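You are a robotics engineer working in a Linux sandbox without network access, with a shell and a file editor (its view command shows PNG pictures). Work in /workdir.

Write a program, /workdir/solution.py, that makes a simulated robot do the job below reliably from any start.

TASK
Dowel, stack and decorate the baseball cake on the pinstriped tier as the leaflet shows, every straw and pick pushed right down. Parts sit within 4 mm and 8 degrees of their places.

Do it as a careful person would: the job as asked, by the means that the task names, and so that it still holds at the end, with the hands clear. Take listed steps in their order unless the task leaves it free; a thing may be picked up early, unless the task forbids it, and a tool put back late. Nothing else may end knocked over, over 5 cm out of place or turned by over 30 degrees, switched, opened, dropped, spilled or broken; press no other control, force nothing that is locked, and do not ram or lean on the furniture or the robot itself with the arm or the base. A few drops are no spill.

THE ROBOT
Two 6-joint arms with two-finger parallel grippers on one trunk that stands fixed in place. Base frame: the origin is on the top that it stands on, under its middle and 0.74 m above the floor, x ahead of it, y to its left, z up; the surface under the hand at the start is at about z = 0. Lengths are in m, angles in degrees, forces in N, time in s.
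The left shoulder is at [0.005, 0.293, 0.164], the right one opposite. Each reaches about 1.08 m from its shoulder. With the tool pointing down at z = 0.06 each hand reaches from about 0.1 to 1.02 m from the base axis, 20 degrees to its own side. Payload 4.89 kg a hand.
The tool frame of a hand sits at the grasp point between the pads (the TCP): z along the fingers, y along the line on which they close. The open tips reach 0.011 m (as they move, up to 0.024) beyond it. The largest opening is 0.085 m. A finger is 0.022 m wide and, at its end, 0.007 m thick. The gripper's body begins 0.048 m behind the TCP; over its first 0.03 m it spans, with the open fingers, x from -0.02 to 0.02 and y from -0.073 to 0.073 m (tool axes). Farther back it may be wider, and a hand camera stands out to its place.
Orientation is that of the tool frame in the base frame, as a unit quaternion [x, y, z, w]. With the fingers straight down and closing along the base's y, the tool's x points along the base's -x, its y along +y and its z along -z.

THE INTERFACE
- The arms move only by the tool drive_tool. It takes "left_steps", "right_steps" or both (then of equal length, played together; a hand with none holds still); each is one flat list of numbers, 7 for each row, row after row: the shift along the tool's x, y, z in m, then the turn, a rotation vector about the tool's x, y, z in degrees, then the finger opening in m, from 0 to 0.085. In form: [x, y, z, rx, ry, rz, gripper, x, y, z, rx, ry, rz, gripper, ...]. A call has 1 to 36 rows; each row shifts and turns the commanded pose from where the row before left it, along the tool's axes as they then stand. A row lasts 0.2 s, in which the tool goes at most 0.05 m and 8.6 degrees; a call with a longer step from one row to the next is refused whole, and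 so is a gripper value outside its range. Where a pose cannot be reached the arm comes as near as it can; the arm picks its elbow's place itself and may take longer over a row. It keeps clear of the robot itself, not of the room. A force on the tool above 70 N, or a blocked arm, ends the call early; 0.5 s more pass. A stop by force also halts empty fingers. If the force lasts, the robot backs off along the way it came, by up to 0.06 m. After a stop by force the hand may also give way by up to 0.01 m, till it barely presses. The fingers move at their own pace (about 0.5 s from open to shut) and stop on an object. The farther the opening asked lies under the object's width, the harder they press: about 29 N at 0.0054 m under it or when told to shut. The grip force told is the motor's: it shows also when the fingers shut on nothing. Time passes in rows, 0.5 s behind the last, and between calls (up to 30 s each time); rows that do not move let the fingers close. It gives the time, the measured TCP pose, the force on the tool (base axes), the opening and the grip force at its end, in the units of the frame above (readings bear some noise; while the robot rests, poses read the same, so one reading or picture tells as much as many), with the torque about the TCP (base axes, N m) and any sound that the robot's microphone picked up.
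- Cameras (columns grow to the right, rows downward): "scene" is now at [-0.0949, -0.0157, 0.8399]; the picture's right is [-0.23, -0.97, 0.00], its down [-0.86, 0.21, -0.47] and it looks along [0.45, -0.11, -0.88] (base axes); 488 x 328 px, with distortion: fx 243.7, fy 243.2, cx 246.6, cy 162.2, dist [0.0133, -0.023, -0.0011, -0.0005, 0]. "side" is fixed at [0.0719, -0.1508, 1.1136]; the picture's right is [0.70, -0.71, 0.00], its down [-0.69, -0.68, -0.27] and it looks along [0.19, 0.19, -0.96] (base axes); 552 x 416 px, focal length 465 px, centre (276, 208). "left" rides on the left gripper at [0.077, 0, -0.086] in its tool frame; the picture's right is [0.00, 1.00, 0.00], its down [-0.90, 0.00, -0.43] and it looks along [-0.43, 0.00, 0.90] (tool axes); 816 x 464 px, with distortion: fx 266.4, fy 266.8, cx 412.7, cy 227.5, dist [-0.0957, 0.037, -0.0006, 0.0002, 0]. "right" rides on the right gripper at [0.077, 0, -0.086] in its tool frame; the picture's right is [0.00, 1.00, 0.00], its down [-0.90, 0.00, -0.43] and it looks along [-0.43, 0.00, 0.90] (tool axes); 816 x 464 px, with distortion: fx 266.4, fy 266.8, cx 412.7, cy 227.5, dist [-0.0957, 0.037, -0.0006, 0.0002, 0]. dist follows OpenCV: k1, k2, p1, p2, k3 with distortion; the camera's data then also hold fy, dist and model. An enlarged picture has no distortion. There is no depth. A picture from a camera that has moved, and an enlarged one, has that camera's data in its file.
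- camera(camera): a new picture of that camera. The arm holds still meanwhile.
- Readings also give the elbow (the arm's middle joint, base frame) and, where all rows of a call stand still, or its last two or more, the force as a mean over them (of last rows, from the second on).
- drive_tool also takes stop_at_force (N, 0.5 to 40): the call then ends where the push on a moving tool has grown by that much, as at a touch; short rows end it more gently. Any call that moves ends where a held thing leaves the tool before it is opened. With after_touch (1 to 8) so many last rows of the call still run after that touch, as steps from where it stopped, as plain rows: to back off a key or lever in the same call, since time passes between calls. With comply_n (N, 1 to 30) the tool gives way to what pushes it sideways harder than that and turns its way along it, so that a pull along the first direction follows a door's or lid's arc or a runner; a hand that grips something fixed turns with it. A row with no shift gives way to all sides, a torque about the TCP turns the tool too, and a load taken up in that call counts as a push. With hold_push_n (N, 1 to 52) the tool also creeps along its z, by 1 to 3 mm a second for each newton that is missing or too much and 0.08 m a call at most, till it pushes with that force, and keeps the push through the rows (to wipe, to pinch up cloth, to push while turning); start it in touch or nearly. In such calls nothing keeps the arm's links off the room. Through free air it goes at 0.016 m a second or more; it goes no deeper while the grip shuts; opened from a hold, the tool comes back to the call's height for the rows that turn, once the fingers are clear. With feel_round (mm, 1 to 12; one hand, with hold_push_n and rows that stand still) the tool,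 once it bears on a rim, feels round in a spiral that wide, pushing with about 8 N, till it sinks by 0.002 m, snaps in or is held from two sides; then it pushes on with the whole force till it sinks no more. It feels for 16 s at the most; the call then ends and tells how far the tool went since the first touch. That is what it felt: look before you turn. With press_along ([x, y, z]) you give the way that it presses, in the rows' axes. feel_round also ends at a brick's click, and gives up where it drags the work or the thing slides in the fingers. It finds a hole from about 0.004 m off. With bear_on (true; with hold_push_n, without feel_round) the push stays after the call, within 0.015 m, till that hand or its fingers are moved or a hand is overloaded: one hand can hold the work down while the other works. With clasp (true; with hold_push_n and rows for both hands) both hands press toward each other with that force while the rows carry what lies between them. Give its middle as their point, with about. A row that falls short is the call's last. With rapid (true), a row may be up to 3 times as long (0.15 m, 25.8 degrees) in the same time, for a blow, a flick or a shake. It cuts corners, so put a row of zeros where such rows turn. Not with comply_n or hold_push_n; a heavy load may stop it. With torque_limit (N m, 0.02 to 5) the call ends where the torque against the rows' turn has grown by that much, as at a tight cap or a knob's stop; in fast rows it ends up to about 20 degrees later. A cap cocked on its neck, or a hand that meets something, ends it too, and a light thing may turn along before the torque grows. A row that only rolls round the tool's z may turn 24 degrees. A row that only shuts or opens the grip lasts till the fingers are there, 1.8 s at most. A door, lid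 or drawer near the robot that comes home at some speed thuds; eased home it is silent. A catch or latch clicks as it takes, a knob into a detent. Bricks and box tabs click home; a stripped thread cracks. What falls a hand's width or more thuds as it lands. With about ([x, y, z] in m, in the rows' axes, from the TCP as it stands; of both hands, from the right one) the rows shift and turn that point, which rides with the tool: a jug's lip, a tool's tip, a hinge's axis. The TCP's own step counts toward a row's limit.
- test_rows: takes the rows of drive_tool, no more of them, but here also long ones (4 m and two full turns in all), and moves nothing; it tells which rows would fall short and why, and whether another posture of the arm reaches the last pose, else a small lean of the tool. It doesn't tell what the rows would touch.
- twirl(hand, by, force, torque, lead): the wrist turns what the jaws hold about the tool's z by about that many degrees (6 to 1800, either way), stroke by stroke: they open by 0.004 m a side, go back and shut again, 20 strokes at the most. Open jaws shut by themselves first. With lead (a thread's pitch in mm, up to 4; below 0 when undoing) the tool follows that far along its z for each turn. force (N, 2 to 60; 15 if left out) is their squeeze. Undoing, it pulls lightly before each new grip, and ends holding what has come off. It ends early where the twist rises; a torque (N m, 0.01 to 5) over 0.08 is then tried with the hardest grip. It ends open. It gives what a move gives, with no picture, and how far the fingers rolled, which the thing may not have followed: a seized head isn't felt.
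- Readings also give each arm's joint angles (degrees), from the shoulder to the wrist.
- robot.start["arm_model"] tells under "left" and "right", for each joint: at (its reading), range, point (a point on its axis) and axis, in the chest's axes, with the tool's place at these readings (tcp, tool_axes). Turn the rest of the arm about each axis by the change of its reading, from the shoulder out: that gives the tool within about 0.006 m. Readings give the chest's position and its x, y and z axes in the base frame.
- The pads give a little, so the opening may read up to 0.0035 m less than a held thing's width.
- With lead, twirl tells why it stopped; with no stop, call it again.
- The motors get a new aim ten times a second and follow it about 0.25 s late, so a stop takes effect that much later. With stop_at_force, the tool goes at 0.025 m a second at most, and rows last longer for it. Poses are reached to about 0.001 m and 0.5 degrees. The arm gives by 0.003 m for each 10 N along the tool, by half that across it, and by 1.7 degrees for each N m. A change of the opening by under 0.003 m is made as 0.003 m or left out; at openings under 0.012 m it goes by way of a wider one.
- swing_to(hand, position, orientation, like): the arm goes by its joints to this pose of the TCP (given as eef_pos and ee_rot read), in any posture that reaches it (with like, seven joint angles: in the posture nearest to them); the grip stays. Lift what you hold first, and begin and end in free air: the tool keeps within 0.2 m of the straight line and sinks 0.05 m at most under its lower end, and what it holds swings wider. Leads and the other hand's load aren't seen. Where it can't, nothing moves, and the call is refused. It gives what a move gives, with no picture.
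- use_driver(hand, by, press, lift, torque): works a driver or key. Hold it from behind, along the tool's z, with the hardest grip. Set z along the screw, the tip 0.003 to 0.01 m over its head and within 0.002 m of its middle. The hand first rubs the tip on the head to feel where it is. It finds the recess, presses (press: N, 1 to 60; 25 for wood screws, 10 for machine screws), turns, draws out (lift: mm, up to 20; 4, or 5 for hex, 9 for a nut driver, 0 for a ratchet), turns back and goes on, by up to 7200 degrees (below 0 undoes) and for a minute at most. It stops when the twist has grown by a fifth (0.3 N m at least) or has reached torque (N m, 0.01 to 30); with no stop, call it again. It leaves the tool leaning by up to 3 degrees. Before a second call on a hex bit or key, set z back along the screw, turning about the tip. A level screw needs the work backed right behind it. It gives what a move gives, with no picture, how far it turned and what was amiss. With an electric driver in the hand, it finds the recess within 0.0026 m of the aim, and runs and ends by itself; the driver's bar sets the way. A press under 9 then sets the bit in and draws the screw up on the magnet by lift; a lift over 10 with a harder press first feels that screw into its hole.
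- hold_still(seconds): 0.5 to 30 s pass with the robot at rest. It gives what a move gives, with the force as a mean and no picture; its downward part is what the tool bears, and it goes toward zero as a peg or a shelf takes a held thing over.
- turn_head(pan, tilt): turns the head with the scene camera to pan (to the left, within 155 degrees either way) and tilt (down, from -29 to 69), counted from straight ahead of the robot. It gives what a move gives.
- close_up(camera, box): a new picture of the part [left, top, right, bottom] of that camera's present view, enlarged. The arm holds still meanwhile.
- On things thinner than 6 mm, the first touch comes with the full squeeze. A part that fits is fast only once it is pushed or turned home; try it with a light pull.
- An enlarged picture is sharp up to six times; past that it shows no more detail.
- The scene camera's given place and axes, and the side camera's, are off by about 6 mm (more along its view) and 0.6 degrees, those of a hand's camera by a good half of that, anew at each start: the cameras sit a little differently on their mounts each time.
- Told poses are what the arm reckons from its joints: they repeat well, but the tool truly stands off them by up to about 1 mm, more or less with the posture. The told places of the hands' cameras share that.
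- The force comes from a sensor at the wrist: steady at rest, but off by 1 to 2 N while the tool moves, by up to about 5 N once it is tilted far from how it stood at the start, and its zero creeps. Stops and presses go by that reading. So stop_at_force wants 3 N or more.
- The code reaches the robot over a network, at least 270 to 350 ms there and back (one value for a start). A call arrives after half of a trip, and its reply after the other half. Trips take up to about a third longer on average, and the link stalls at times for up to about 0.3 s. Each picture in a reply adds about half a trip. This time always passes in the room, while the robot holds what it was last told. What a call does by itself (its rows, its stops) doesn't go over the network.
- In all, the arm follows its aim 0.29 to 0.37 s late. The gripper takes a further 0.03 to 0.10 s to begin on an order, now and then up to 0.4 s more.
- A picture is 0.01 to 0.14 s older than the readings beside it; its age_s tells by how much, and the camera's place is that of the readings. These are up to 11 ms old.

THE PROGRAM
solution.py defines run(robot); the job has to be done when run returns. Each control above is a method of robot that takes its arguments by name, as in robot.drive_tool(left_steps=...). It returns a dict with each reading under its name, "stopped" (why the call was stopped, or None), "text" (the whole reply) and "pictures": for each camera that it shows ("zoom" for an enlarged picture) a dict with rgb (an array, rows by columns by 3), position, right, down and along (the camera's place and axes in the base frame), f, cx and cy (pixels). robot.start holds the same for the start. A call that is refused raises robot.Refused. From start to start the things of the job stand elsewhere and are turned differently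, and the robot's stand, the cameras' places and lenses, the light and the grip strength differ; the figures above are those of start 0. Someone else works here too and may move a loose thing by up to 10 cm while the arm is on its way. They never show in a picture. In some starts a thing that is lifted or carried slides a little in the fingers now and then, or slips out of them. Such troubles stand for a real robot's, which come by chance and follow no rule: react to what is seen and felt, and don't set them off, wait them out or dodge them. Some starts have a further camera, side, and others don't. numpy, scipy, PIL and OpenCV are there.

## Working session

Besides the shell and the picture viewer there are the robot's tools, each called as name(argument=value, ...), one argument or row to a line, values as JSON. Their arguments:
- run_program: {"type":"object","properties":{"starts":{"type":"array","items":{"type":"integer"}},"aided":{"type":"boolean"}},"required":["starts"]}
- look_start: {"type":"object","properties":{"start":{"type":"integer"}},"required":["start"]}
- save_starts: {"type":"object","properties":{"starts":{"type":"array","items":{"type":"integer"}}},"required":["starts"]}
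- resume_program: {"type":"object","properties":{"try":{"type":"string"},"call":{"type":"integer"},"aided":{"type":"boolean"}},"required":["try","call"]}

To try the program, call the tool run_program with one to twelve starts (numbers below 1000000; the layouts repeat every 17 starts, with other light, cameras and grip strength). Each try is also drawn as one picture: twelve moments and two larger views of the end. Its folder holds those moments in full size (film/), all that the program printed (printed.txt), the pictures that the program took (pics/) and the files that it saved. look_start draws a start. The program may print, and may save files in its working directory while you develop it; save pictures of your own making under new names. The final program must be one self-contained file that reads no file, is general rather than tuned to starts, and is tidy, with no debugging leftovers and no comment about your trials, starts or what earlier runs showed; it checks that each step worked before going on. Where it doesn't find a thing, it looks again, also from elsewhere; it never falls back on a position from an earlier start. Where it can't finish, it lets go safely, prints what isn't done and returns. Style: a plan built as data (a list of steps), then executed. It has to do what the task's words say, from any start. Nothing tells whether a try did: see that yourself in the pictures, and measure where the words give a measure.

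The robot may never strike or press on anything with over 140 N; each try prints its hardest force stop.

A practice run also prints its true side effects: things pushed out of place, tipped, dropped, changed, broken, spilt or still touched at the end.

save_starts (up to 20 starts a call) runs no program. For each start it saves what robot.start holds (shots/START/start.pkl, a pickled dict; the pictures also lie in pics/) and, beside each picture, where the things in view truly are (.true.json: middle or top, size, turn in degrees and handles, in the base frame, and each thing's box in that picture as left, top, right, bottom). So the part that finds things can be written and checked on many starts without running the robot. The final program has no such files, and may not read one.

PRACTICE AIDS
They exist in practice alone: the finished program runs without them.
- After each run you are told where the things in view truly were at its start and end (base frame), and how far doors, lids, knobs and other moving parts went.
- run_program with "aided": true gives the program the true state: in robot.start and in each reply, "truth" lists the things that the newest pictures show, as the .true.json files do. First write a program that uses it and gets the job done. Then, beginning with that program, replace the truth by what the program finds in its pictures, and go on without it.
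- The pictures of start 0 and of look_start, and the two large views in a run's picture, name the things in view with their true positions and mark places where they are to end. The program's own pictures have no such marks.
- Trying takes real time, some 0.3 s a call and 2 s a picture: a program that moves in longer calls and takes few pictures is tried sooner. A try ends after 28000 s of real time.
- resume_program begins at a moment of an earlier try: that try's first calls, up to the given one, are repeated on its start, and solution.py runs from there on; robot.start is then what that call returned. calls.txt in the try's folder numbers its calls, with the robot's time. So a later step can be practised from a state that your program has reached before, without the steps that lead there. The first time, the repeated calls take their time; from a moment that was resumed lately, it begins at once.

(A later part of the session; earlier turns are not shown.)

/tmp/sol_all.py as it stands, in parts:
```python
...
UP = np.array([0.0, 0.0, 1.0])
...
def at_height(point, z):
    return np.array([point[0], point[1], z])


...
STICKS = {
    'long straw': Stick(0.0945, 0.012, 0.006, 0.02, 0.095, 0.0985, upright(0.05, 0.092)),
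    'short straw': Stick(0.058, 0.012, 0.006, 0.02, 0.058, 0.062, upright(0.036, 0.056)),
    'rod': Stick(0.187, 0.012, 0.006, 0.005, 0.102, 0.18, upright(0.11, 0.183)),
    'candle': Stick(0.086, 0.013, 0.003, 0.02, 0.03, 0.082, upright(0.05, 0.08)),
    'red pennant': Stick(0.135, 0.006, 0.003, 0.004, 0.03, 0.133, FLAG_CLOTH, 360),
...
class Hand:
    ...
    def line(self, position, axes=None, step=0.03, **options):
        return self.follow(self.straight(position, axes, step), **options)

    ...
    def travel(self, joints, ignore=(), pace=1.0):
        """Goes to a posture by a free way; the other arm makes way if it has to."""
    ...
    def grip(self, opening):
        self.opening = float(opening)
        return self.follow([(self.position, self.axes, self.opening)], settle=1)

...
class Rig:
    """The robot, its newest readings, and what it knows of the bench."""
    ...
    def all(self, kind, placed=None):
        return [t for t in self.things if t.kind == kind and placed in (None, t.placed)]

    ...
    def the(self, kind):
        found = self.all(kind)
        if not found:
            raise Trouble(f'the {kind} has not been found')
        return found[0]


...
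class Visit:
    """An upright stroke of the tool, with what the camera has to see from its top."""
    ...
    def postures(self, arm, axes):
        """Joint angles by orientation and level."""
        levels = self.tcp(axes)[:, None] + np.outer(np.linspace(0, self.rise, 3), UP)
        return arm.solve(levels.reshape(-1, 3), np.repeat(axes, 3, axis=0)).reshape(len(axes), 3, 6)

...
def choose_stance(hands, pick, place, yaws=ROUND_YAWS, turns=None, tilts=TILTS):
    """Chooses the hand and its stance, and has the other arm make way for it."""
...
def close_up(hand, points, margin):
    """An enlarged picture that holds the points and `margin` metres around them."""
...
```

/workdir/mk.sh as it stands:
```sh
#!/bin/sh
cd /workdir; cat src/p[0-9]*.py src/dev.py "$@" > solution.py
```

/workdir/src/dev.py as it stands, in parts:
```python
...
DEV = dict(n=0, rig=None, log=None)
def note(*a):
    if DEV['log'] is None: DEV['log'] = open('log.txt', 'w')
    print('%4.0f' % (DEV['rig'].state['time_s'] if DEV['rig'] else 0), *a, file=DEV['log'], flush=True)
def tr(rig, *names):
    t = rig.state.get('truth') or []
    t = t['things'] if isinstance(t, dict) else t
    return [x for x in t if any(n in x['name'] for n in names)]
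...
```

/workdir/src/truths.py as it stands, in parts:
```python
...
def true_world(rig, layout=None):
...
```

View /workdir/runs/023_start27/film.png

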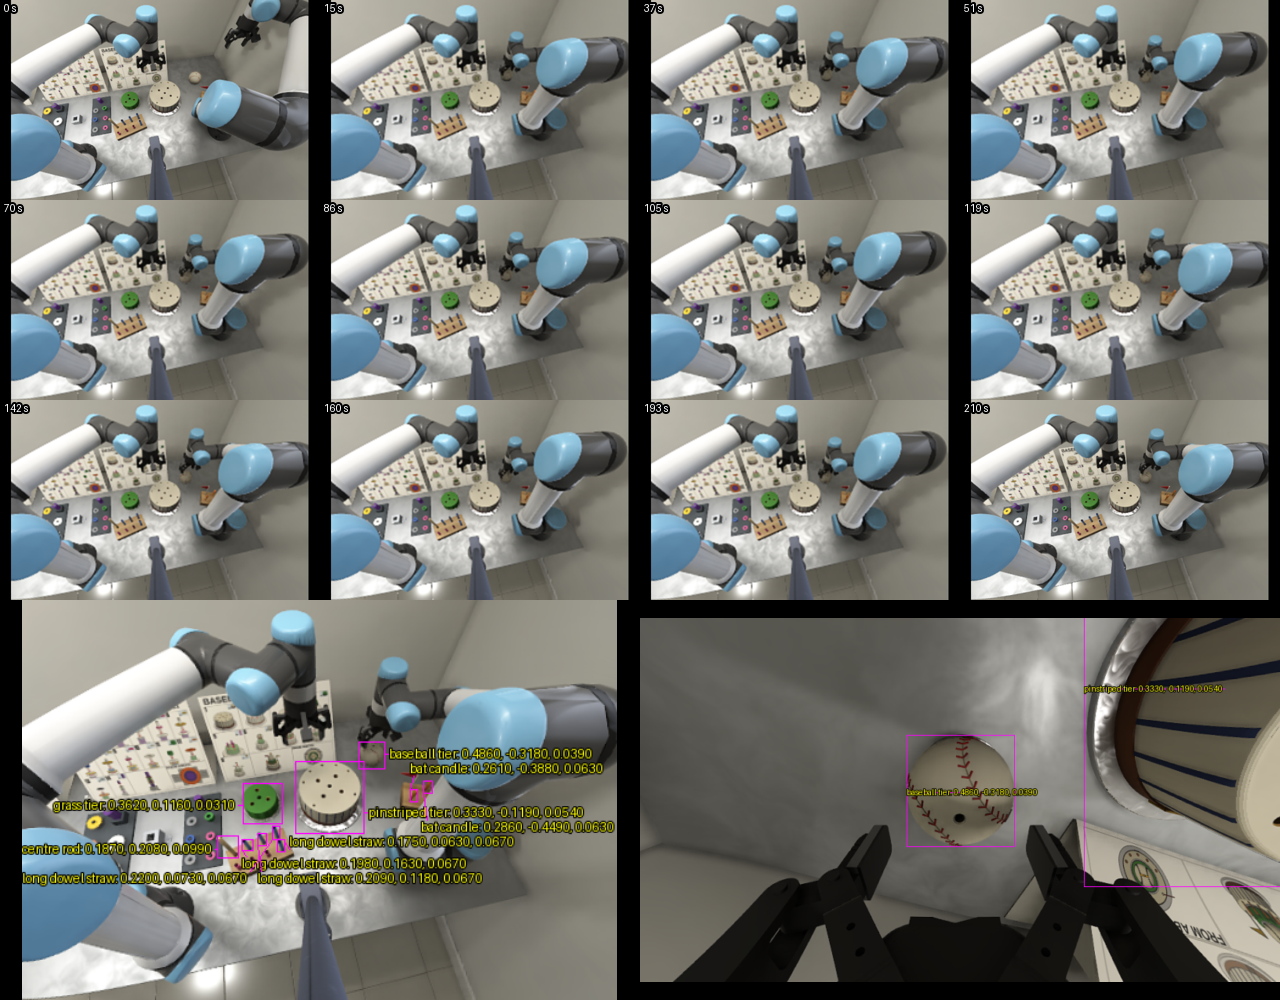

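```bash
cd /workdir; cat > e16.py <<'E'
def run(robot):
    rig = DEV['rig'] = Rig(robot); n = true_world(rig); h = rig.left
    def seen(name, p):
        close_up(h, p, 0.09); ts = tr(rig, name)
        return min(ts, key=lambda t: np.linalg.norm(np.array(t['centre']) - p)) if ts else None
    sticks = rig.all('long straw'); k = STICKS['long straw']; count = 0
    for stick in sticks[::-1]:
        pick = Visit(stick.foot + k.grip * UP, 0.045, 0.03, [], [stick])
        st = choose_stance([h], pick, pick, tilts=(0,)); h.opening = 0.03
        h.travel(pick.postures(h.arm, st.pick_axes[None])[0, -1])
        while count < 9:
            count += 1
            h.line(pick.spot, st.pick_axes, step=0.01); h.grip(0.007); out = ['g%.1f %.0fN' % (h.width * 1000, h.squeeze)]
            lost = False
            for d, step in (([0, 0, 0.045], 0.015), ([0, 0, 0.2], 0.03), ([0.1, -0.1, 0.2], 0.03), ([0, 0, 0.2], 0.03), ([0, 0, 0.03], 0.03)):
                s = h.line(pick.spot + d, st.pick_axes, step=step)
                if s or d[2] < 0.1 or d[0]:
                    t = seen('long dowel', h.position - 0.05 * UP)
                    out.append('[%s z%.0f %s t%s]' % (s and s[11:17] + ' w%.1f %.0fN' % (h.width * 1000, h.squeeze), (h.position - pick.spot)[2] * 1000, t and ((t['centre'] - h.position + 0.0512 * UP) * 1000).round(), t and t['tilt']))
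                if h.squeeze < 2: lost = True; break
                if s and d[2] == 0.045: break
            if not lost: h.line(pick.spot + 0.012 * UP, st.pick_axes, step=0.004, stop_at_force=5)
            h.grip(0.03); h.line(pick.spot + 0.045 * UP, st.pick_axes)
            t = seen('long dowel', stick.top); ok = t and np.linalg.norm(t['centre'] - stick.foot - 0.047 * UP) < 0.004
            note(*out, 'ok' if ok else 'GONE')
            if not ok: break
    h.line(h.position + 0.15 * UP)
    h = rig.right; ball = rig.the('ball')
    v = Visit(ball.foot + 0.06 * UP, 0.06, 0.085, [], [ball])
    st = choose_stance([h], v, v, tilts=(0,)); h.opening = 0.085
    h.travel(v.postures(h.arm, st.pick_axes[None])[0, -1])
    for _ in range(5):
        t = seen('baseball', ball.top); ball.foot = at_height(t['centre'], 0)
        if t['tilt'] > 5: note('tipped'); break
        h.line(ball.foot + 0.066 * UP, st.pick_axes)
        h.line(ball.foot + 0.054 * UP, st.pick_axes, step=0.001, stop_at_force=3); h.grip(0.0755); p = h.position
        out = ['ball %.1f %.1fN' % (h.width * 1000, h.squeeze)]
        for d, step in (([0, 0, 0.03], 0.004), ([0, 0, 0.2], 0.015), ([0, -0.1, 0.2], 0.015), ([0, 0, 0.2], 0.015), ([0, 0, 0.01], 0.015), ([0, 0, 0], 0.002)):
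            s = h.line(p + d, st.pick_axes, step=step)
            out.append('[%s z%.0f %.1f %.0fN]' % (s and s[11:17], (h.position - p)[2] * 1000, h.width * 1000, h.squeeze))
            if s: break
        h.grip(0.085); h.line(at_height(h.position, 0.13)); note(*out)
E
./mk.sh src/truths.py e16.py
```

```text
(no output)
```

run_program(
  starts=[22,23,27,28,39],
  aided=true,
)

```text
start 22: the program ran to its end; ended at 375 s after 177 calls; force stops 0; side effects: tier ball was dropped, not set down; picture: runs/024_start22/film.png
truly, at the start (base frame, m): pinstriped tier middle [0.298, -0.067, 0.054], turned -92.0 degrees; grass tier middle [0.399, 0.203, 0.031], turned -90.0 degrees; baseball tier middle [0.404, -0.3, 0.039], turned -174.0 degrees; long dowel straw middle [0.218, 0.12, 0.067], turned 97.0 degrees; long dowel straw middle [0.254, 0.217, 0.067], turned 97.0 degrees; long dowel straw middle [0.259, 0.171, 0.067], turned 97.0 degrees; long dowel straw middle [0.264, 0.125, 0.067], turned 97.0 degrees; short dowel straw middle [0.203, 0.257, 0.049], turned 97.0 degrees; short dowel straw middle [0.208, 0.211, 0.049], turned 97.0 degrees; short dowel straw middle [0.213, 0.166, 0.049], turned 97.0 degrees; centre rod middle [0.248, 0.262, 0.099], turned 97.0 degrees; bat candle middle [0.153, -0.308, 0.063], turned 115.0 degrees; bat candle middle [0.173, -0.349, 0.063], turned 115.0 degrees; bat candle middle [0.193, -0.391, 0.063], turned 115.0 degrees; bat candle middle [0.212, -0.433, 0.063], turned 115.0 degrees; bat candle middle [0.214, -0.33, 0.063], turned 115.0 degrees
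truly, at the end (base frame, m): pinstriped tier middle [0.298, -0.067, 0.054], turned -92.0 degrees; grass tier middle [0.399, 0.203, 0.031], turned -90.0 degrees; baseball tier middle [0.409, -0.45, 0.039], turned 176.0 degrees; long dowel straw middle [0.218, 0.12, 0.067], turned 97.0 degrees; long dowel straw middle [0.254, 0.216, 0.067], turned 99.0 degrees; long dowel straw middle [0.259, 0.171, 0.067], turned 97.0 degrees; long dowel straw middle [0.264, 0.125, 0.067], turned 97.0 degrees; short dowel straw middle [0.202, 0.257, 0.049], turned 97.0 degrees; short dowel straw middle [0.208, 0.211, 0.049], turned 97.0 degrees; short dowel straw middle [0.213, 0.166, 0.049], turned 97.0 degrees; centre rod middle [0.248, 0.262, 0.099], turned 97.0 degrees; bat candle middle [0.179, -0.315, 0.063], turned 110.0 degrees; bat candle middle [0.193, -0.358, 0.063], turned 110.0 degrees; bat candle middle [0.209, -0.401, 0.063], turned 110.0 degrees; bat candle middle [0.224, -0.444, 0.063], turned 110.0 degrees; bat candle middle [0.236, -0.342, 0.063], turned 110.0 degrees

start 23: the program ran to its end; ended at 426 s after 187 calls; force stops 0; side effects: none; picture: runs/024_start23/film.png
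truly, at the start (base frame, m): pinstriped tier middle [0.354, -0.025, 0.054], turned 89.0 degrees; grass tier middle [0.418, 0.243, 0.031], turned -73.0 degrees; baseball tier middle [0.49, -0.252, 0.039], turned 164.0 degrees; long dowel straw middle [0.207, 0.169, 0.067], turned 78.0 degrees; long dowel straw middle [0.271, 0.249, 0.067], turned 78.0 degrees; long dowel straw middle [0.261, 0.204, 0.067], turned 78.0 degrees; long dowel straw middle [0.251, 0.159, 0.067], turned 78.0 degrees; short dowel straw middle [0.236, 0.304, 0.049], turned 78.0 degrees; short dowel straw middle [0.226, 0.259, 0.049], turned 78.0 degrees; short dowel straw middle [0.216, 0.214, 0.049], turned 78.0 degrees; centre rod middle [0.281, 0.294, 0.099], turned 78.0 degrees; bat candle middle [0.161, -0.271, 0.063], turned 113.0 degrees; bat candle middle [0.179, -0.313, 0.063], turned 113.0 degrees; bat candle middle [0.197, -0.355, 0.063], turned 113.0 degrees; bat candle middle [0.215, -0.398, 0.063], turned 113.0 degrees; bat candle middle [0.221, -0.295, 0.063], turned 113.0 degrees
truly, at the end (base frame, m): pinstriped tier middle [0.354, -0.025, 0.054], turned 89.0 degrees; grass tier middle [0.418, 0.243, 0.031], turned -73.0 degrees; baseball tier middle [0.489, -0.252, 0.039], turned 159.0 degrees; long dowel straw middle [0.206, 0.169, 0.067], turned 78.0 degrees; long dowel straw middle [0.271, 0.249, 0.067], turned 78.0 degrees; long dowel straw middle [0.261, 0.204, 0.067], turned 78.0 degrees; long dowel straw middle [0.251, 0.159, 0.067], turned 78.0 degrees; short dowel straw middle [0.236, 0.304, 0.049], turned 78.0 degrees; short dowel straw middle [0.226, 0.259, 0.049], turned 78.0 degrees; short dowel straw middle [0.216, 0.214, 0.049], turned 78.0 degrees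; centre rod middle [0.281, 0.294, 0.099], turned 78.0 degrees; bat candle middle [0.161, -0.271, 0.063], turned 113.0 degrees; bat candle middle [0.179, -0.313, 0.063], turned 113.0 degrees; bat candle middle [0.197, -0.355, 0.063], turned 113.0 degrees; bat candle middle [0.215, -0.398, 0.063], turned 113.0 degrees; bat candle middle [0.221, -0.295, 0.063], turned 113.0 degrees

start 27: the program ran to its end; ended at 395 s after 183 calls; force stops 0; side effects: none; picture: runs/024_start27/film.png
truly, at the start (base frame, m): pinstriped tier middle [0.333, -0.119, 0.054], turned 95.0 degrees; grass tier middle [0.362, 0.116, 0.031], turned -82.0 degrees; baseball tier middle [0.465, -0.385, 0.039], turned -29.0 degrees; long dowel straw middle [0.175, 0.063, 0.067], turned 104.0 degrees; long dowel straw middle [0.198, 0.163, 0.067], turned 104.0 degrees; long dowel straw middle [0.209, 0.118, 0.067], turned 104.0 degrees; long dowel straw middle [0.22, 0.073, 0.067], turned 104.0 degrees; short dowel straw middle [0.142, 0.197, 0.049], turned 104.0 degrees; short dowel straw middle [0.153, 0.152, 0.049], turned 104.0 degrees; short dowel straw middle [0.164, 0.107, 0.049], turned 104.0 degrees; centre rod middle [0.187, 0.208, 0.099], turned 104.0 degrees; bat candle middle [0.261, -0.388, 0.063], turned 68.0 degrees; bat candle middle [0.244, -0.431, 0.063], turned 68.0 degrees; bat candle middle [0.226, -0.474, 0.063], turned 68.0 degrees; bat candle middle [0.209, -0.516, 0.063], turned 68.0 degrees; bat candle middle [0.286, -0.449, 0.063], turned 68.0 degrees
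truly, at the end (base frame, m): pinstriped tier middle [0.333, -0.119, 0.054], turned 95.0 degrees; grass tier middle [0.362, 0.116, 0.031], turned -82.0 degrees; baseball tier middle [0.47, -0.407, 0.039], turned -37.0 degrees; long dowel straw middle [0.175, 0.063, 0.067], turned 104.0 degrees; long dowel straw middle [0.198, 0.163, 0.067], turned 109.0 degrees; long dowel straw middle [0.209, 0.118, 0.067], turned 104.0 degrees; long dowel straw middle [0.22, 0.074, 0.067], turned 104.0 degrees; short dowel straw middle [0.142, 0.197, 0.049], turned 104.0 degrees; short dowel straw middle [0.153, 0.152, 0.049], turned 104.0 degrees; short dowel straw middle [0.164, 0.107, 0.049], turned 104.0 degrees; centre rod middle [0.187, 0.208, 0.099], turned 104.0 degrees; bat candle middle [0.261, -0.388, 0.063], turned 68.0 degrees; bat candle middle [0.244, -0.431, 0.063], turned 68.0 degrees; bat candle middle [0.226, -0.474, 0.063], turned 68.0 degrees; bat candle middle [0.209, -0.516, 0.063], turned 68.0 degrees; bat candle middle [0.286, -0.449, 0.063], turned 68.0 degrees

start 28: the program ran to its end; ended at 386 s after 184 calls; force stops 0; side effects: none; picture: runs/024_start28/film.png
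truly, at the start (base frame, m): pinstriped tier middle [0.307, -0.08, 0.054], turned -93.0 degrees; grass tier middle [0.35, 0.181, 0.031], turned -108.0 degrees; baseball tier middle [0.47, -0.315, 0.039], turned 49.0 degrees; long dowel straw middle [0.142, 0.107, 0.067], turned 85.0 degrees; long dowel straw middle [0.197, 0.194, 0.067], turned 85.0 degrees; long dowel straw middle [0.192, 0.148, 0.067], turned 85.0 degrees; long dowel straw middle [0.188, 0.102, 0.067], turned 85.0 degrees; short dowel straw middle [0.155, 0.244, 0.049], turned 85.0 degrees; short dowel straw middle [0.151, 0.198, 0.049], turned 85.0 degrees; centre rod middle [0.201, 0.24, 0.099], turned 85.0 degrees; bat candle middle [0.228, -0.352, 0.063], turned 108.0 degrees; bat candle middle [0.243, -0.396, 0.063], turned 108.0 degrees; bat candle middle [0.257, -0.44, 0.063], turned 108.0 degrees; bat candle middle [0.272, -0.483, 0.063], turned 108.0 degrees; bat candle middle [0.286, -0.381, 0.063], turned 108.0 degrees; pennant middle [0.263, -0.311, 0.072], turned 108.0 degrees
truly, at the end (base frame, m): pinstriped tier middle [0.307, -0.08, 0.054], turned -93.0 degrees; grass tier middle [0.35, 0.181, 0.031], turned -108.0 degrees; baseball tier middle [0.492, -0.314, 0.039], turned 28.0 degrees; long dowel straw middle [0.142, 0.107, 0.067], turned 85.0 degrees; long dowel straw middle [0.197, 0.194, 0.067], turned 95.0 degrees; long dowel straw middle [0.192, 0.148, 0.067], turned 85.0 degrees; long dowel straw middle [0.188, 0.102, 0.067], turned 85.0 degrees; short dowel straw middle [0.155, 0.244, 0.049], turned 85.0 degrees; centre rod middle [0.201, 0.24, 0.099], turned 85.0 degrees; bat candle middle [0.228, -0.352, 0.063], turned 108.0 degrees; bat candle middle [0.243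, -0.396, 0.063], turned 108.0 degrees; bat candle middle [0.257, -0.44, 0.063], turned 108.0 degrees; bat candle middle [0.272, -0.483, 0.063], turned 108.0 degrees; bat candle middle [0.286, -0.381, 0.063], turned 108.0 degrees; pennant middle [0.263, -0.311, 0.072], turned 108.0 degrees; pennant middle [0.324, -0.495, 0.072], turned -72.0 degrees

start 39: the program ran to its end; ended at 375 s after 175 calls; force stops 0; side effects: tier ball was dropped, not set down; picture: runs/024_start39/film.png
truly, at the start (base frame, m): pinstriped tier middle [0.298, -0.067, 0.054], turned -92.0 degrees; grass tier middle [0.399, 0.203, 0.031], turned -90.0 degrees; baseball tier middle [0.404, -0.3, 0.039], turned -174.0 degrees; long dowel straw middle [0.218, 0.12, 0.067], turned 97.0 degrees; long dowel straw middle [0.254, 0.217, 0.067], turned 97.0 degrees; long dowel straw middle [0.259, 0.171, 0.067], turned 97.0 degrees; long dowel straw middle [0.264, 0.125, 0.067], turned 97.0 degrees; short dowel straw middle [0.203, 0.257, 0.049], turned 97.0 degrees; short dowel straw middle [0.208, 0.211, 0.049], turned 97.0 degrees; short dowel straw middle [0.213, 0.166, 0.049], turned 97.0 degrees; centre rod middle [0.248, 0.262, 0.099], turned 97.0 degrees; bat candle middle [0.153, -0.308, 0.063], turned 115.0 degrees; bat candle middle [0.173, -0.349, 0.063], turned 115.0 degrees; bat candle middle [0.193, -0.391, 0.063], turned 115.0 degrees; bat candle middle [0.212, -0.433, 0.063], turned 115.0 degrees; bat candle middle [0.214, -0.33, 0.063], turned 115.0 degrees
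truly, at the end (base frame, m): pinstriped tier middle [0.298, -0.067, 0.054], turned -92.0 degrees; grass tier middle [0.399, 0.203, 0.031], turned -90.0 degrees; baseball tier middle [0.497, -0.455, 0.039], turned -168.0 degrees; long dowel straw middle [0.218, 0.12, 0.067], turned 97.0 degrees; long dowel straw middle [0.253, 0.217, 0.067], turned 99.0 degrees; long dowel straw middle [0.259, 0.171, 0.067], turned 97.0 degrees; long dowel straw middle [0.264, 0.125, 0.067], turned 97.0 degrees; short dowel straw middle [0.202, 0.257, 0.049], turned 97.0 degrees; short dowel straw middle [0.208, 0.211, 0.049], turned 97.0 degrees; short dowel straw middle [0.213, 0.166, 0.049], turned 97.0 degrees; centre rod middle [0.248, 0.262, 0.099], turned 97.0 degrees; bat candle middle [0.172, -0.313, 0.063], turned 112.0 degrees; bat candle middle [0.187, -0.356, 0.063], turned 112.0 degrees; bat candle middle [0.204, -0.398, 0.063], turned 112.0 degrees; bat candle middle [0.221, -0.441, 0.063], turned 112.0 degrees; bat candle middle [0.23, -0.338, 0.063], turned 112.0 degrees
```

```bash
cd /workdir; for d in runs/024*; do echo $d; cat $d/log.txt | sed 's/None //g; s/\. / /g; s/  */ /g'; done
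```

```text
runs/024_start22
 30 g11.6 16N [z45 [ 0 0 -1.] t0] [z200 [-1 0 -1.] t0] [z30 [ 0 -0 -0.] t0] ok
 58 g11.6 16N [z45 [-1 0 0.] t0] [z200 [ 0 -1 -0.] t0] [z30 [ 0 -1 1.] t0] ok
 85 g11.6 19N [z45 [-0 -1 -0.] t0] [z201 [ 0 -1 0.] t0] [z30 [ 1 -1 1.] t0] ok
 113 g11.6 20N [z45 [ 0 -1 -1.] t0] [z200 [ 0 -0 -1.] t0] [z30 [-0 -0 -1.] t0] ok
 140 g11.6 19N [z45 [-0 0 -0.] t0] [z200 [ 0 -1 -1.] t1] [z30 [-0 -0 -0.] t0] ok
 168 g11.6 20N [z45 [-1 0 -0.] t0] [z199 [-0 1 -1.] t0] [z30 [ 0 1 -0.] t0] ok
 195 g11.6 20N [z45 [-0 0 -0.] t1] [z199 [-0 0 -0.] t0] [z30 [-0 -1 0.] t0] ok
 222 g11.6 20N [z45 [-0 -1 -1.] t1] [z200 [ 1 -1 -1.] t0] [z31 [ 0 -1 -0.] t0] ok
 250 g11.6 16N [z45 [ 0 -1 -0.] t0] [z200 [ 0 -2 -1.] t0] [z30 [ 1 -0 -1.] t0] ok
 286 ball 79.9 13.3N [z29 79.7 12N] [z201 79.7 12N] [row 8 z200 79.7 13N]
 308 ball 79.9 12.8N [z30 79.7 12N] [z200 79.7 12N] [row 4 z200 79.7 12N]
 330 ball 79.7 12.9N [z28 79.7 12N] [z200 79.7 12N] [row 5 z201 79.7 12N]
 352 ball 79.9 13.2N [z29 79.9 12N] [z200 79.7 12N] [row 4 z200 79.7 12N]
 375 ball 79.9 12.2N [z29 79.7 12N] [z201 79.7 12N] [row 5 z201 79.7 12N]
runs/024_start23
 32 g11.6 16N [z45 [ 0 -0 -0.] t0] [z200 [-0 0 -0.] t0] [z30 [ 1 0 -0.] t0] ok
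 61 g11.6 17N [z45 [-0 -0 -0.] t0] [z201 [ 0 -1 -0.] t1] [z30 [-0 -0 0.] t0] ok
 90 g11.6 16N [z44 [ 0 -0 0.] t0] [z200 [-0 0 -0.] t0] [z30 [-0 0 0.] t0] ok
 118 g11.6 16N [z45 [-0 -1 -0.] t0] [z200 [-1 0 -0.] t0] [z30 [-0 -0 -0.] t0] ok
 147 g12.0 17N [z45 [ 0 -1 -1.] t1] [z200 [-0 -0 -1.] t0] [z30 [-0 -1 0.] t1] ok
 176 g11.6 17N [z45 [ 0 -0 -0.] t0] [z200 [-0 0 -0.] t0] [z30 [ 0 -1 -0.] t1] ok
 204 g11.6 16N [z45 [ 0 0 -1.] t0] [z201 [ 1 -0 -0.] t0] [z30 [-0 1 -0.] t0] ok
 233 g11.6 17N [z45 [ 0 0 -0.] t0] [z201 [-0 0 0.] t0] [z30 [ 0 0 -0.] t0] ok
 262 g11.6 17N [z45 [-1 -1 -1.] t1] [z200 [-0 -0 -0.] t0] [z30 [-0 0 -0.] t0] ok
 290 ball 80.0 10.6N [row 6 z12 75.2 0N]
 323 ball 80.4 12.5N [z30 80.4 12N] [z200 80.4 11N] [z199 80.4 11N] [z201 80.4 11N] [z9 80.4 11N] [z1 80.4 11N]
 358 ball 80.4 12.2N [z28 80.0 12N] [z200 80.0 11N] [z200 80.0 11N] [z199 80.0 11N] [z10 80.0 11N] [z0 80.0 11N]
 392 ball 80.4 12.1N [z28 80.0 11N] [z200 80.0 11N] [z201 80.0 11N] [z200 80.0 11N] [z9 80.0 11N] [z0 80.0 11N]
 426 ball 80.4 11.5N [z29 80.0 11N] [z201 80.0 11N] [z200 80.0 11N] [z201 80.0 10N] [z9 80.0 11N] [z0 80.0 11N]
runs/024_start27
 30 g12.0 15N [z45 [-1 0 -0.] t0] [z200 [-0 1 -0.] t0] [z31 [0 0 0.] t0] ok
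 58 g11.5 15N [z45 [-1 0 1.] t0] [z200 [-0 -0 1.] t0] [z31 [-0 -1 1.] t0] ok
 85 g11.5 16N [z44 [ 0 -0 -1.] t0] [z199 [-0 -0 -1.] t0] [z30 [ 0 0 -0.] t0] ok
 113 g11.5 15N [z45 [-1 -0 -1.] t0] [z200 [-1 -0 -1.] t0] [z30 [-0 0 -0.] t1] ok
 140 g11.5 20N [z45 [ 0 -1 -0.] t0] [z200 [ 0 -1 -0.] t0] [z30 [ 0 -1 -0.] t0] ok
 168 g11.5 15N [z45 [-0 -1 -0.] t0] [z200 [-0 -1 -1.] t0] [z30 [-0 -1 0.] t0] ok
 195 g11.5 15N [z45 [ 1 -0 0.] t0] [z200 [ 0 0 -0.] t0] [z31 [ 0 -1 0.] t0] ok
 223 g11.5 16N [z45 [ 0 -0 -1.] t0] [z200 [-0 -1 -0.] t0] [z30 [ 0 -1 -0.] t0] ok
 251 g11.5 16N [z45 [-1 -0 -0.] t0] [z200 [-0 -1 -0.] t0] [z30 [-0 -1 0.] t0] ok
 278 ball 79.9 13.7N [row 6 z15 75.1 0N]
 311 ball 80.4 13.5N [z29 79.9 14N] [z200 79.9 14N] [z200 79.9 14N] [z200 79.9 14N] [z10 79.9 14N] [z0 79.9 14N]
 328 ball 79.9 14.4N [z28 79.7 13N] [row 7 z103 75.1 0N]
 362 ball 79.9 14.4N [z29 79.9 13N] [z201 79.9 13N] [z200 79.9 14N] [z200 79.9 13N] [z10 79.7 13N] [z1 79.9 14N]
 395 ball 79.9 13.5N [z29 79.7 13N] [z199 79.7 13N] [z201 79.7 13N] [z201 79.7 13N] [z10 79.7 13N] [z0 79.7 13N]
runs/024_start28
 30 g12.0 17N [z45 [ 0 0 -0.] t0] [z200 [ 0 0 -1.] t0] [z31 [ 0 0 -1.] t0] ok
 57 g11.6 18N [z45 [-0 1 -1.] t0] [z200 [-0 0 -0.] t0] [z30 [-0 1 -1.] t0] ok
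 84 g11.6 18N [z46 [-0 -0 0.] t0] [z199 [ 0 -1 1.] t0] [z30 [ 0 -0 0.] t0] ok
 110 g11.6 17N [z46 [ 0 -0 0.] t0] [z199 [ 0 -0 0.] t0] [z30 [-0 -0 -0.] t0] ok
 137 g11.6 18N [z44 [ 0 -0 -0.] t0] [z200 [ 0 -1 -1.] t0] [z30 [-1 0 -1.] t0] ok
 163 g11.6 17N [z45 [-0 -0 -0.] t0] [z200 [-0 0 0.] t0] [z30 [-0 0 -0.] t0] ok
 190 g11.6 17N [z45 [ 0 0 -0.] t0] [z201 [0 0 0.] t0] [z31 [-0 0 0.] t0] ok
 216 g11.6 18N [z45 [ 0 -0 -0.] t0] [z200 [-0 -1 -0.] t0] [z30 [ 0 0 -0.] t0] ok
 242 g11.6 18N [z45 [-0 -1 -0.] t0] [z201 [-0 -0 -0.] t0] [z30 [ 0 -0 -0.] t0] ok
 287 ball 79.6 14.0N [z28 79.6 13N] [z200 79.6 13N] [z200 79.6 14N] [z200 79.6 13N] [z10 79.6 14N] [z0 79.6 14N]
 305 ball 79.2 12.5N [z28 78.8 11N] [row 12 z170 76.0 0N]
 322 ball 79.6 15.1N [z28 79.6 15N] [row 6 z93 75.6 0N]
 354 ball 79.6 14.1N [z28 79.6 13N] [z200 79.6 13N] [z200 79.6 13N] [z201 79.6 13N] [z9 79.6 13N] [z0 79.6 13N]
 386 ball 79.6 13.4N [z29 79.6 13N] [z200 79.6 13N] [z200 79.6 13N] [z200 79.6 12N] [z10 79.6 13N] [z1 79.6 13N]
runs/024_start39
 31 g12.2 18N [z46 [0 0 0.] t0] [z200 [1 1 0.] t0] [z31 [-1 -1 -0.] t0] ok
 59 g11.5 18N [z45 [ 0 0 -0.] t0] [z200 [-1 0 0.] t0] [z30 [ 0 -0 -1.] t1] ok
 87 g11.5 18N [z45 [-0 0 -0.] t0] [z200 [ 0 0 -0.] t0] [z30 [ 0 0 -2.] t0] ok
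 115 g11.5 18N [z45 [-1 0 -1.] t0] [z199 [-1 0 -0.] t0] [z30 [-0 1 -0.] t0] ok
 142 g11.5 17N [z45 [-0 1 -0.] t0] [z200 [-1 0 0.] t1] [z30 [0 0 0.] t0] ok
 170 g11.5 18N [z45 [ 0 -1 -0.] t0] [z200 [ 0 -0 1.] t0] [z31 [-0 -0 -0.] t0] ok
 198 g11.5 17N [z45 [ 0 0 -0.] t1] [z200 [ 0 0 -0.] t1] [z30 [-1 -1 0.] t0] ok
 226 g11.5 18N [z45 [ 0 -1 -0.] t1] [z201 [-0 0 -1.] t0] [z31 [-1 0 -1.] t0] ok
 254 g11.5 18N [z45 [-0 -1 -0.] t1] [z199 [-0 -0 -0.] t1] [z30 [ 1 -1 1.] t0] ok
 290 ball 79.4 14.4N [z28 78.7 13N] [z200 78.7 13N] [row 9 z200 78.7 13N]
 312 ball 79.4 14.4N [z29 78.7 13N] [z199 78.4 10N] [row 4 z200 78.4 10N]
 327 ball 79.4 14.8N [row 7 z20 76.2 0N]
 352 ball 79.7 14.2N [z29 79.7 13N] [z200 79.7 13N] [row 6 z208 79.7 13N]
 375 ball 79.7 14.4N [z28 79.4 14N] [z200 79.4 13N] [row 4 z200 79.4 14N]
```

```bash
cd /workdir; cat > e16.py <<'E'
def run(robot):
    rig = DEV['rig'] = Rig(robot); n = true_world(rig); h = rig.left
    def seen(name, p):
        close_up(h, p, 0.09); ts = tr(rig, name)
        return min(ts, key=lambda t: np.linalg.norm(np.array(t['centre']) - p)) if ts else None
    stick = rig.the('rod'); k = STICKS['rod']; out = ['rod']
    pick = Visit(stick.foot + k.grip * UP, 0.045, 0.03, [], [stick])
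    st = choose_stance([h], pick, pick, tilts=(0,)); h.opening = 0.03
    h.travel(pick.postures(h.arm, st.pick_axes[None])[0, -1])
    for _ in range(8):
        h.line(pick.spot, st.pick_axes, step=0.01); h.grip(0.007)
        s = h.line(pick.spot + 0.15 * UP, st.pick_axes, step=0.02)
        t = seen('rod', h.position - 0.05 * UP)
        out.append('[%s z%.0f %s]' % (s and s[11:17] + ' w%.1f %.0fN' % (h.width * 1000, h.squeeze), (h.position - pick.spot)[2] * 1000, t and ((t['centre'] - h.position + 0.0865 * UP) * 1000).round().astype(int)))
        if h.squeeze > 2: h.line(pick.spot + 0.045 * UP, st.pick_axes); h.line(pick.spot + 0.012 * UP, st.pick_axes, step=0.004, stop_at_force=5)
        h.grip(0.03); h.line(pick.spot + 0.045 * UP, st.pick_axes)
        t = seen('rod', stick.top)
        if not (t and np.linalg.norm(t['centre'] - stick.foot - 0.0935 * UP) < 0.004): out.append('GONE'); break
    note(*out)
    h.line(h.position + 0.05 * UP)
    h = rig.right; ball = rig.the('ball')
    v = Visit(ball.foot + 0.06 * UP, 0.2, 0.085, [], [ball])
    st = choose_stance([h], v, v, tilts=(0,)); h.opening = 0.085
    h.travel(v.postures(h.arm, st.pick_axes[None])[0, 1]); out = []
    for i in range(16):
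        t = seen('baseball', ball.top); ball.foot = at_height(t['centre'], 0)
        if t['tilt'] > 5: out.append('tipped'); break
        h.line(ball.foot + 0.064 * UP, st.pick_axes)
        h.line(ball.foot + 0.054 * UP, st.pick_axes, step=0.001, stop_at_force=3); h.grip(0.0755); p = h.position
        o = '%.0fN' % h.squeeze
        for d, step in (([0, 0, 0.18], (0.005, 0.02)[i % 2]), ([0, 0, 0.01], 0.02), ([0, 0, 0], 0.003)):
            s = h.line(p + d, st.pick_axes, step=step)
            if s: o += '[%s z%.0f %.1f %.0fN]' % ('up' if d[2] > 0.1 else 'down', (h.position - p)[2] * 1000, h.width * 1000, h.squeeze); break
        h.grip(0.085); h.line(at_height(h.position, 0.11)); out.append(o)
    note(*out)
E
./mk.sh src/truths.py e16.py
```

```text
(no output)
```

run_program(
  starts=[1,19,24,26,28,39],
  aided=true,
)

```text
start 1: the program ran to its end; ended at 555 s after 227 calls; force stops 0; side effects: none; picture: runs/025_start1/film.png
truly, at the start (base frame, m): pinstriped tier middle [0.329, -0.012, 0.054], turned -91.0 degrees; grass tier middle [0.416, 0.222, 0.031], turned -84.0 degrees; baseball tier middle [0.577, -0.231, 0.039], turned -160.0 degrees; long dowel straw middle [0.234, 0.173, 0.067], turned 93.0 degrees; long dowel straw middle [0.276, 0.267, 0.067], turned 93.0 degrees; long dowel straw middle [0.278, 0.221, 0.067], turned 93.0 degrees; long dowel straw middle [0.28, 0.175, 0.067], turned 93.0 degrees; short dowel straw middle [0.228, 0.311, 0.049], turned 93.0 degrees; short dowel straw middle [0.23, 0.265, 0.049], turned 93.0 degrees; short dowel straw middle [0.232, 0.219, 0.049], turned 93.0 degrees; centre rod middle [0.274, 0.313, 0.099], turned 93.0 degrees; bat candle middle [0.266, -0.213, 0.063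], turned 61.0 degrees; bat candle middle [0.244, -0.253, 0.063], turned 61.0 degrees; bat candle middle [0.221, -0.294, 0.063], turned 61.0 degrees; bat candle middle [0.199, -0.334, 0.063], turned 61.0 degrees; bat candle middle [0.284, -0.275, 0.063], turned 61.0 degrees
truly, at the end (base frame, m): pinstriped tier middle [0.329, -0.012, 0.054], turned -91.0 degrees; grass tier middle [0.416, 0.222, 0.031], turned -84.0 degrees; baseball tier middle [0.52, -0.25, 0.039], turned -156.0 degrees; long dowel straw middle [0.234, 0.173, 0.067], turned 93.0 degrees; long dowel straw middle [0.276, 0.267, 0.067], turned 93.0 degrees; long dowel straw middle [0.278, 0.221, 0.067], turned 93.0 degrees; long dowel straw middle [0.28, 0.175, 0.067], turned 93.0 degrees; short dowel straw middle [0.228, 0.311, 0.049], turned 93.0 degrees; short dowel straw middle [0.23, 0.265, 0.049], turned 93.0 degrees; short dowel straw middle [0.232, 0.219, 0.049], turned 93.0 degrees; centre rod middle [0.274, 0.313, 0.099], turned 92.0 degrees; bat candle middle [0.266, -0.213, 0.063], turned 61.0 degrees; bat candle middle [0.244, -0.253, 0.063], turned 61.0 degrees; bat candle middle [0.221, -0.294, 0.063], turned 61.0 degrees; bat candle middle [0.199, -0.334, 0.063], turned 61.0 degrees; bat candle middle [0.284, -0.275, 0.063], turned 61.0 degrees

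start 19: the program ran to its end; ended at 483 s after 214 calls; force stops 0; side effects: none; picture: runs/025_start19/film.png
truly, at the start (base frame, m): pinstriped tier middle [0.353, -0.121, 0.054], turned -93.0 degrees; grass tier middle [0.44, 0.161, 0.031], turned -83.0 degrees; baseball tier middle [0.45, -0.379, 0.039], turned 57.0 degrees; long dowel straw middle [0.27, 0.053, 0.067], turned 94.0 degrees; long dowel straw middle [0.309, 0.148, 0.067], turned 94.0 degrees; long dowel straw middle [0.312, 0.102, 0.067], turned 94.0 degrees; long dowel straw middle [0.316, 0.056, 0.067], turned 94.0 degrees; short dowel straw middle [0.261, 0.191, 0.049], turned 94.0 degrees; short dowel straw middle [0.264, 0.145, 0.049], turned 94.0 degrees; short dowel straw middle [0.267, 0.099, 0.049], turned 94.0 degrees; centre rod middle [0.306, 0.194, 0.099], turned 94.0 degrees; bat candle middle [0.209, -0.34, 0.063], turned 106.0 degrees; bat candle middle [0.222, -0.384, 0.063], turned 106.0 degrees; bat candle middle [0.235, -0.428, 0.063], turned 106.0 degrees; bat candle middle [0.247, -0.473, 0.063], turned 106.0 degrees; bat candle middle [0.266, -0.371, 0.063], turned 106.0 degrees
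truly, at the end (base frame, m): pinstriped tier middle [0.353, -0.121, 0.054], turned -93.0 degrees; grass tier middle [0.44, 0.161, 0.031], turned -83.0 degrees; baseball tier middle [0.449, -0.39, 0.039], turned 56.0 degrees; long dowel straw middle [0.27, 0.053, 0.067], turned 94.0 degrees; long dowel straw middle [0.309, 0.148, 0.067], turned 94.0 degrees; long dowel straw middle [0.312, 0.102, 0.067], turned 94.0 degrees; long dowel straw middle [0.316, 0.056, 0.067], turned 94.0 degrees; short dowel straw middle [0.26, 0.191, 0.049], turned 94.0 degrees; short dowel straw middle [0.264, 0.145, 0.049], turned 94.0 degrees; short dowel straw middle [0.267, 0.099, 0.049], turned 94.0 degrees; centre rod middle [0.307, 0.194, 0.099], turned 99.0 degrees; bat candle middle [0.209, -0.34, 0.063], turned 106.0 degrees; bat candle middle [0.222, -0.384, 0.063], turned 106.0 degrees; bat candle middle [0.235, -0.428, 0.063], turned 106.0 degrees; bat candle middle [0.247, -0.473, 0.063], turned 106.0 degrees; bat candle middle [0.266, -0.371, 0.063], turned 106.0 degrees

start 24: the program ran to its end; ended at 516 s after 220 calls; force stops 0; side effects: none; picture: runs/025_start24/film.png
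truly, at the start (base frame, m): pinstriped tier middle [0.352, -0.223, 0.054], turned -90.0 degrees; grass tier middle [0.442, 0.009, 0.031], turned -87.0 degrees; baseball tier middle [0.517, -0.555, 0.039], turned -144.0 degrees; long dowel straw middle [0.238, -0.054, 0.067], turned 86.0 degrees; long dowel straw middle [0.291, 0.034, 0.067], turned 86.0 degrees; long dowel straw middle [0.288, -0.011, 0.067], turned 86.0 degrees; long dowel straw middle [0.284, -0.057, 0.067], turned 86.0 degrees; short dowel straw middle [0.249, 0.084, 0.049], turned 86.0 degrees; short dowel straw middle [0.245, 0.038, 0.049], turned 86.0 degrees; short dowel straw middle [0.242, -0.008, 0.049], turned 86.0 degrees; centre rod middle [0.295, 0.08, 0.099], turned 86.0 degrees; bat candle middle [0.331, -0.486, 0.063], turned 95.0 degrees; bat candle middle [0.335, -0.532, 0.063], turned 95.0 degrees; bat candle middle [0.339, -0.578, 0.063], turned 95.0 degrees; bat candle middle [0.343, -0.624, 0.063], turned 95.0 degrees; bat candle middle [0.381, -0.528, 0.063], turned 95.0 degrees
truly, at the end (base frame, m): pinstriped tier middle [0.352, -0.223, 0.054], turned -90.0 degrees; grass tier middle [0.442, 0.009, 0.031], turned -87.0 degrees; baseball tier middle [0.526, -0.553, 0.039], turned -144.0 degrees; long dowel straw middle [0.238, -0.054, 0.067], turned 86.0 degrees; long dowel straw middle [0.291, 0.034, 0.067], turned 86.0 degrees; long dowel straw middle [0.288, -0.011, 0.067], turned 86.0 degrees; long dowel straw middle [0.284, -0.057, 0.067], turned 86.0 degrees; short dowel straw middle [0.249, 0.084, 0.049], turned 86.0 degrees; short dowel straw middle [0.245, 0.038, 0.049], turned 86.0 degrees; short dowel straw middle [0.242, -0.008, 0.049], turned 86.0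 degrees; centre rod middle [0.295, 0.081, 0.099], turned 82.0 degrees; bat candle middle [0.331, -0.486, 0.063], turned 95.0 degrees; bat candle middle [0.335, -0.532, 0.063], turned 95.0 degrees; bat candle middle [0.339, -0.578, 0.063], turned 95.0 degrees; bat candle middle [0.343, -0.624, 0.063], turned 95.0 degrees; bat candle middle [0.381, -0.528, 0.063], turned 95.0 degrees

start 26: the program ran to its end; ended at 536 s after 218 calls; force stops 0; side effects: none; picture: runs/025_start26/film.png
truly, at the start (base frame, m): pinstriped tier middle [0.389, -0.124, 0.054], turned -90.0 degrees; grass tier middle [0.433, 0.146, 0.031], turned -93.0 degrees; baseball tier middle [0.566, -0.334, 0.039], turned -18.0 degrees; long dowel straw middle [0.197, 0.059, 0.067], turned 107.0 degrees; long dowel straw middle [0.214, 0.16, 0.067], turned 107.0 degrees; long dowel straw middle [0.227, 0.116, 0.067], turned 107.0 degrees; long dowel straw middle [0.241, 0.072, 0.067], turned 107.0 degrees; short dowel straw middle [0.157, 0.191, 0.049], turned 107.0 degrees; short dowel straw middle [0.17, 0.147, 0.049], turned 107.0 degrees; short dowel straw middle [0.183, 0.103, 0.049], turned 107.0 degrees; centre rod middle [0.201, 0.204, 0.099], turned 107.0 degrees; bat candle middle [0.289, -0.353, 0.063], turned 84.0 degrees; bat candle middle [0.33, -0.404, 0.063], turned 84.0 degrees; pennant middle [0.338, -0.33, 0.072], turned 84.0 degrees; pennant middle [0.317, -0.523, 0.072], turned -96.0 degrees; cake leaflet middle [0.628, 0.028, 0.133], turned -90.0 degrees
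truly, at the end (base frame, m): pinstriped tier middle [0.389, -0.124, 0.054], turned -90.0 degrees; grass tier middle [0.433, 0.146, 0.031], turned -93.0 degrees; baseball tier middle [0.56, -0.338, 0.039], turned -8.0 degrees; long dowel straw middle [0.197, 0.059, 0.067], turned 107.0 degrees; long dowel straw middle [0.214, 0.16, 0.067], turned 107.0 degrees; long dowel straw middle [0.227, 0.116, 0.067], turned 107.0 degrees; long dowel straw middle [0.241, 0.072, 0.067], turned 107.0 degrees; short dowel straw middle [0.157, 0.191, 0.049], turned 107.0 degrees; short dowel straw middle [0.17, 0.147, 0.049], turned 107.0 degrees; short dowel straw middle [0.183, 0.103, 0.049], turned 107.0 degrees; centre rod middle [0.201, 0.205, 0.099], turned 98.0 degrees; bat candle middle [0.289, -0.353, 0.063], turned 84.0 degrees; bat candle middle [0.33, -0.404, 0.063], turned 84.0 degrees; pennant middle [0.338, -0.33, 0.072], turned 84.0 degrees; pennant middle [0.317, -0.523, 0.072], turned -96.0 degrees; dowel holder middle [0.199, 0.132, 0.02], turned -73.0 degrees

start 28: the program ran to its end; ended at 523 s after 225 calls; force stops 0; side effects: none; picture: runs/025_start28/film.png
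truly, at the start (base frame, m): pinstriped tier middle [0.307, -0.08, 0.054], turned -93.0 degrees; grass tier middle [0.35, 0.181, 0.031], turned -108.0 degrees; baseball tier middle [0.47, -0.315, 0.039], turned 49.0 degrees; long dowel straw middle [0.142, 0.107, 0.067], turned 85.0 degrees; long dowel straw middle [0.197, 0.194, 0.067], turned 85.0 degrees; long dowel straw middle [0.192, 0.148, 0.067], turned 85.0 degrees; long dowel straw middle [0.188, 0.102, 0.067], turned 85.0 degrees; short dowel straw middle [0.155, 0.244, 0.049], turned 85.0 degrees; short dowel straw middle [0.151, 0.198, 0.049], turned 85.0 degrees; centre rod middle [0.201, 0.24, 0.099], turned 85.0 degrees; bat candle middle [0.228, -0.352, 0.063], turned 108.0 degrees; bat candle middle [0.243, -0.396, 0.063], turned 108.0 degrees; bat candle middle [0.257, -0.44, 0.063], turned 108.0 degrees; bat candle middle [0.272, -0.483, 0.063], turned 108.0 degrees; bat candle middle [0.286, -0.381, 0.063], turned 108.0 degrees; pennant middle [0.263, -0.311, 0.072], turned 108.0 degrees
truly, at the end (base frame, m): pinstriped tier middle [0.307, -0.08, 0.054], turned -93.0 degrees; grass tier middle [0.35, 0.181, 0.031], turned -108.0 degrees; baseball tier middle [0.482, -0.328, 0.039], turned 44.0 degrees; long dowel straw middle [0.142, 0.107, 0.067], turned 85.0 degrees; long dowel straw middle [0.197, 0.194, 0.067], turned 85.0 degrees; long dowel straw middle [0.192, 0.148, 0.067], turned 85.0 degrees; long dowel straw middle [0.188, 0.102, 0.067], turned 85.0 degrees; short dowel straw middle [0.155, 0.244, 0.049], turned 85.0 degrees; short dowel straw middle [0.151, 0.198, 0.049], turned 85.0 degrees; centre rod middle [0.201, 0.239, 0.099], turned 91.0 degrees; bat candle middle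 [0.228, -0.352, 0.063], turned 108.0 degrees; bat candle middle [0.243, -0.396, 0.063], turned 108.0 degrees; bat candle middle [0.257, -0.44, 0.063], turned 108.0 degrees; bat candle middle [0.272, -0.483, 0.063], turned 108.0 degrees; bat candle middle [0.286, -0.381, 0.063], turned 108.0 degrees; pennant middle [0.263, -0.311, 0.072], turned 108.0 degrees

start 39: the program ran to its end; ended at 548 s after 222 calls; force stops 0; side effects: none; picture: runs/025_start39/film.png
truly, at the start (base frame, m): pinstriped tier middle [0.298, -0.067, 0.054], turned -92.0 degrees; grass tier middle [0.399, 0.203, 0.031], turned -90.0 degrees; baseball tier middle [0.404, -0.3, 0.039], turned -174.0 degrees; long dowel straw middle [0.218, 0.12, 0.067], turned 97.0 degrees; long dowel straw middle [0.254, 0.217, 0.067], turned 97.0 degrees; long dowel straw middle [0.259, 0.171, 0.067], turned 97.0 degrees; long dowel straw middle [0.264, 0.125, 0.067], turned 97.0 degrees; short dowel straw middle [0.203, 0.257, 0.049], turned 97.0 degrees; short dowel straw middle [0.208, 0.211, 0.049], turned 97.0 degrees; short dowel straw middle [0.213, 0.166, 0.049], turned 97.0 degrees; centre rod middle [0.248, 0.262, 0.099], turned 97.0 degrees; bat candle middle [0.153, -0.308, 0.063], turned 115.0 degrees; bat candle middle [0.173, -0.349, 0.063], turned 115.0 degrees; bat candle middle [0.193, -0.391, 0.063], turned 115.0 degrees; bat candle middle [0.212, -0.433, 0.063], turned 115.0 degrees; bat candle middle [0.214, -0.33, 0.063], turned 115.0 degrees
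truly, at the end (base frame, m): pinstriped tier middle [0.298, -0.067, 0.054], turned -92.0 degrees; grass tier middle [0.399, 0.203, 0.031], turned -90.0 degrees; baseball tier middle [0.415, -0.309, 0.039], turned -171.0 degrees; long dowel straw middle [0.219, 0.12, 0.067], turned 97.0 degrees; long dowel straw middle [0.254, 0.217, 0.067], turned 97.0 degrees; long dowel straw middle [0.259, 0.171, 0.067], turned 97.0 degrees; long dowel straw middle [0.264, 0.125, 0.067], turned 97.0 degrees; short dowel straw middle [0.203, 0.257, 0.049], turned 97.0 degrees; short dowel straw middle [0.208, 0.211, 0.049], turned 97.0 degrees; short dowel straw middle [0.213, 0.166, 0.049], turned 97.0 degrees; centre rod middle [0.248, 0.263, 0.099], turned 91.0 degrees; bat candle middle [0.153, -0.308, 0.063], turned 115.0 degrees; bat candle middle [0.173, -0.349, 0.063], turned 115.0 degrees; bat candle middle [0.193, -0.391, 0.063], turned 115.0 degrees; bat candle middle [0.212, -0.433, 0.063], turned 115.0 degrees; bat candle middle [0.214, -0.33, 0.063], turned 115.0 degrees
```

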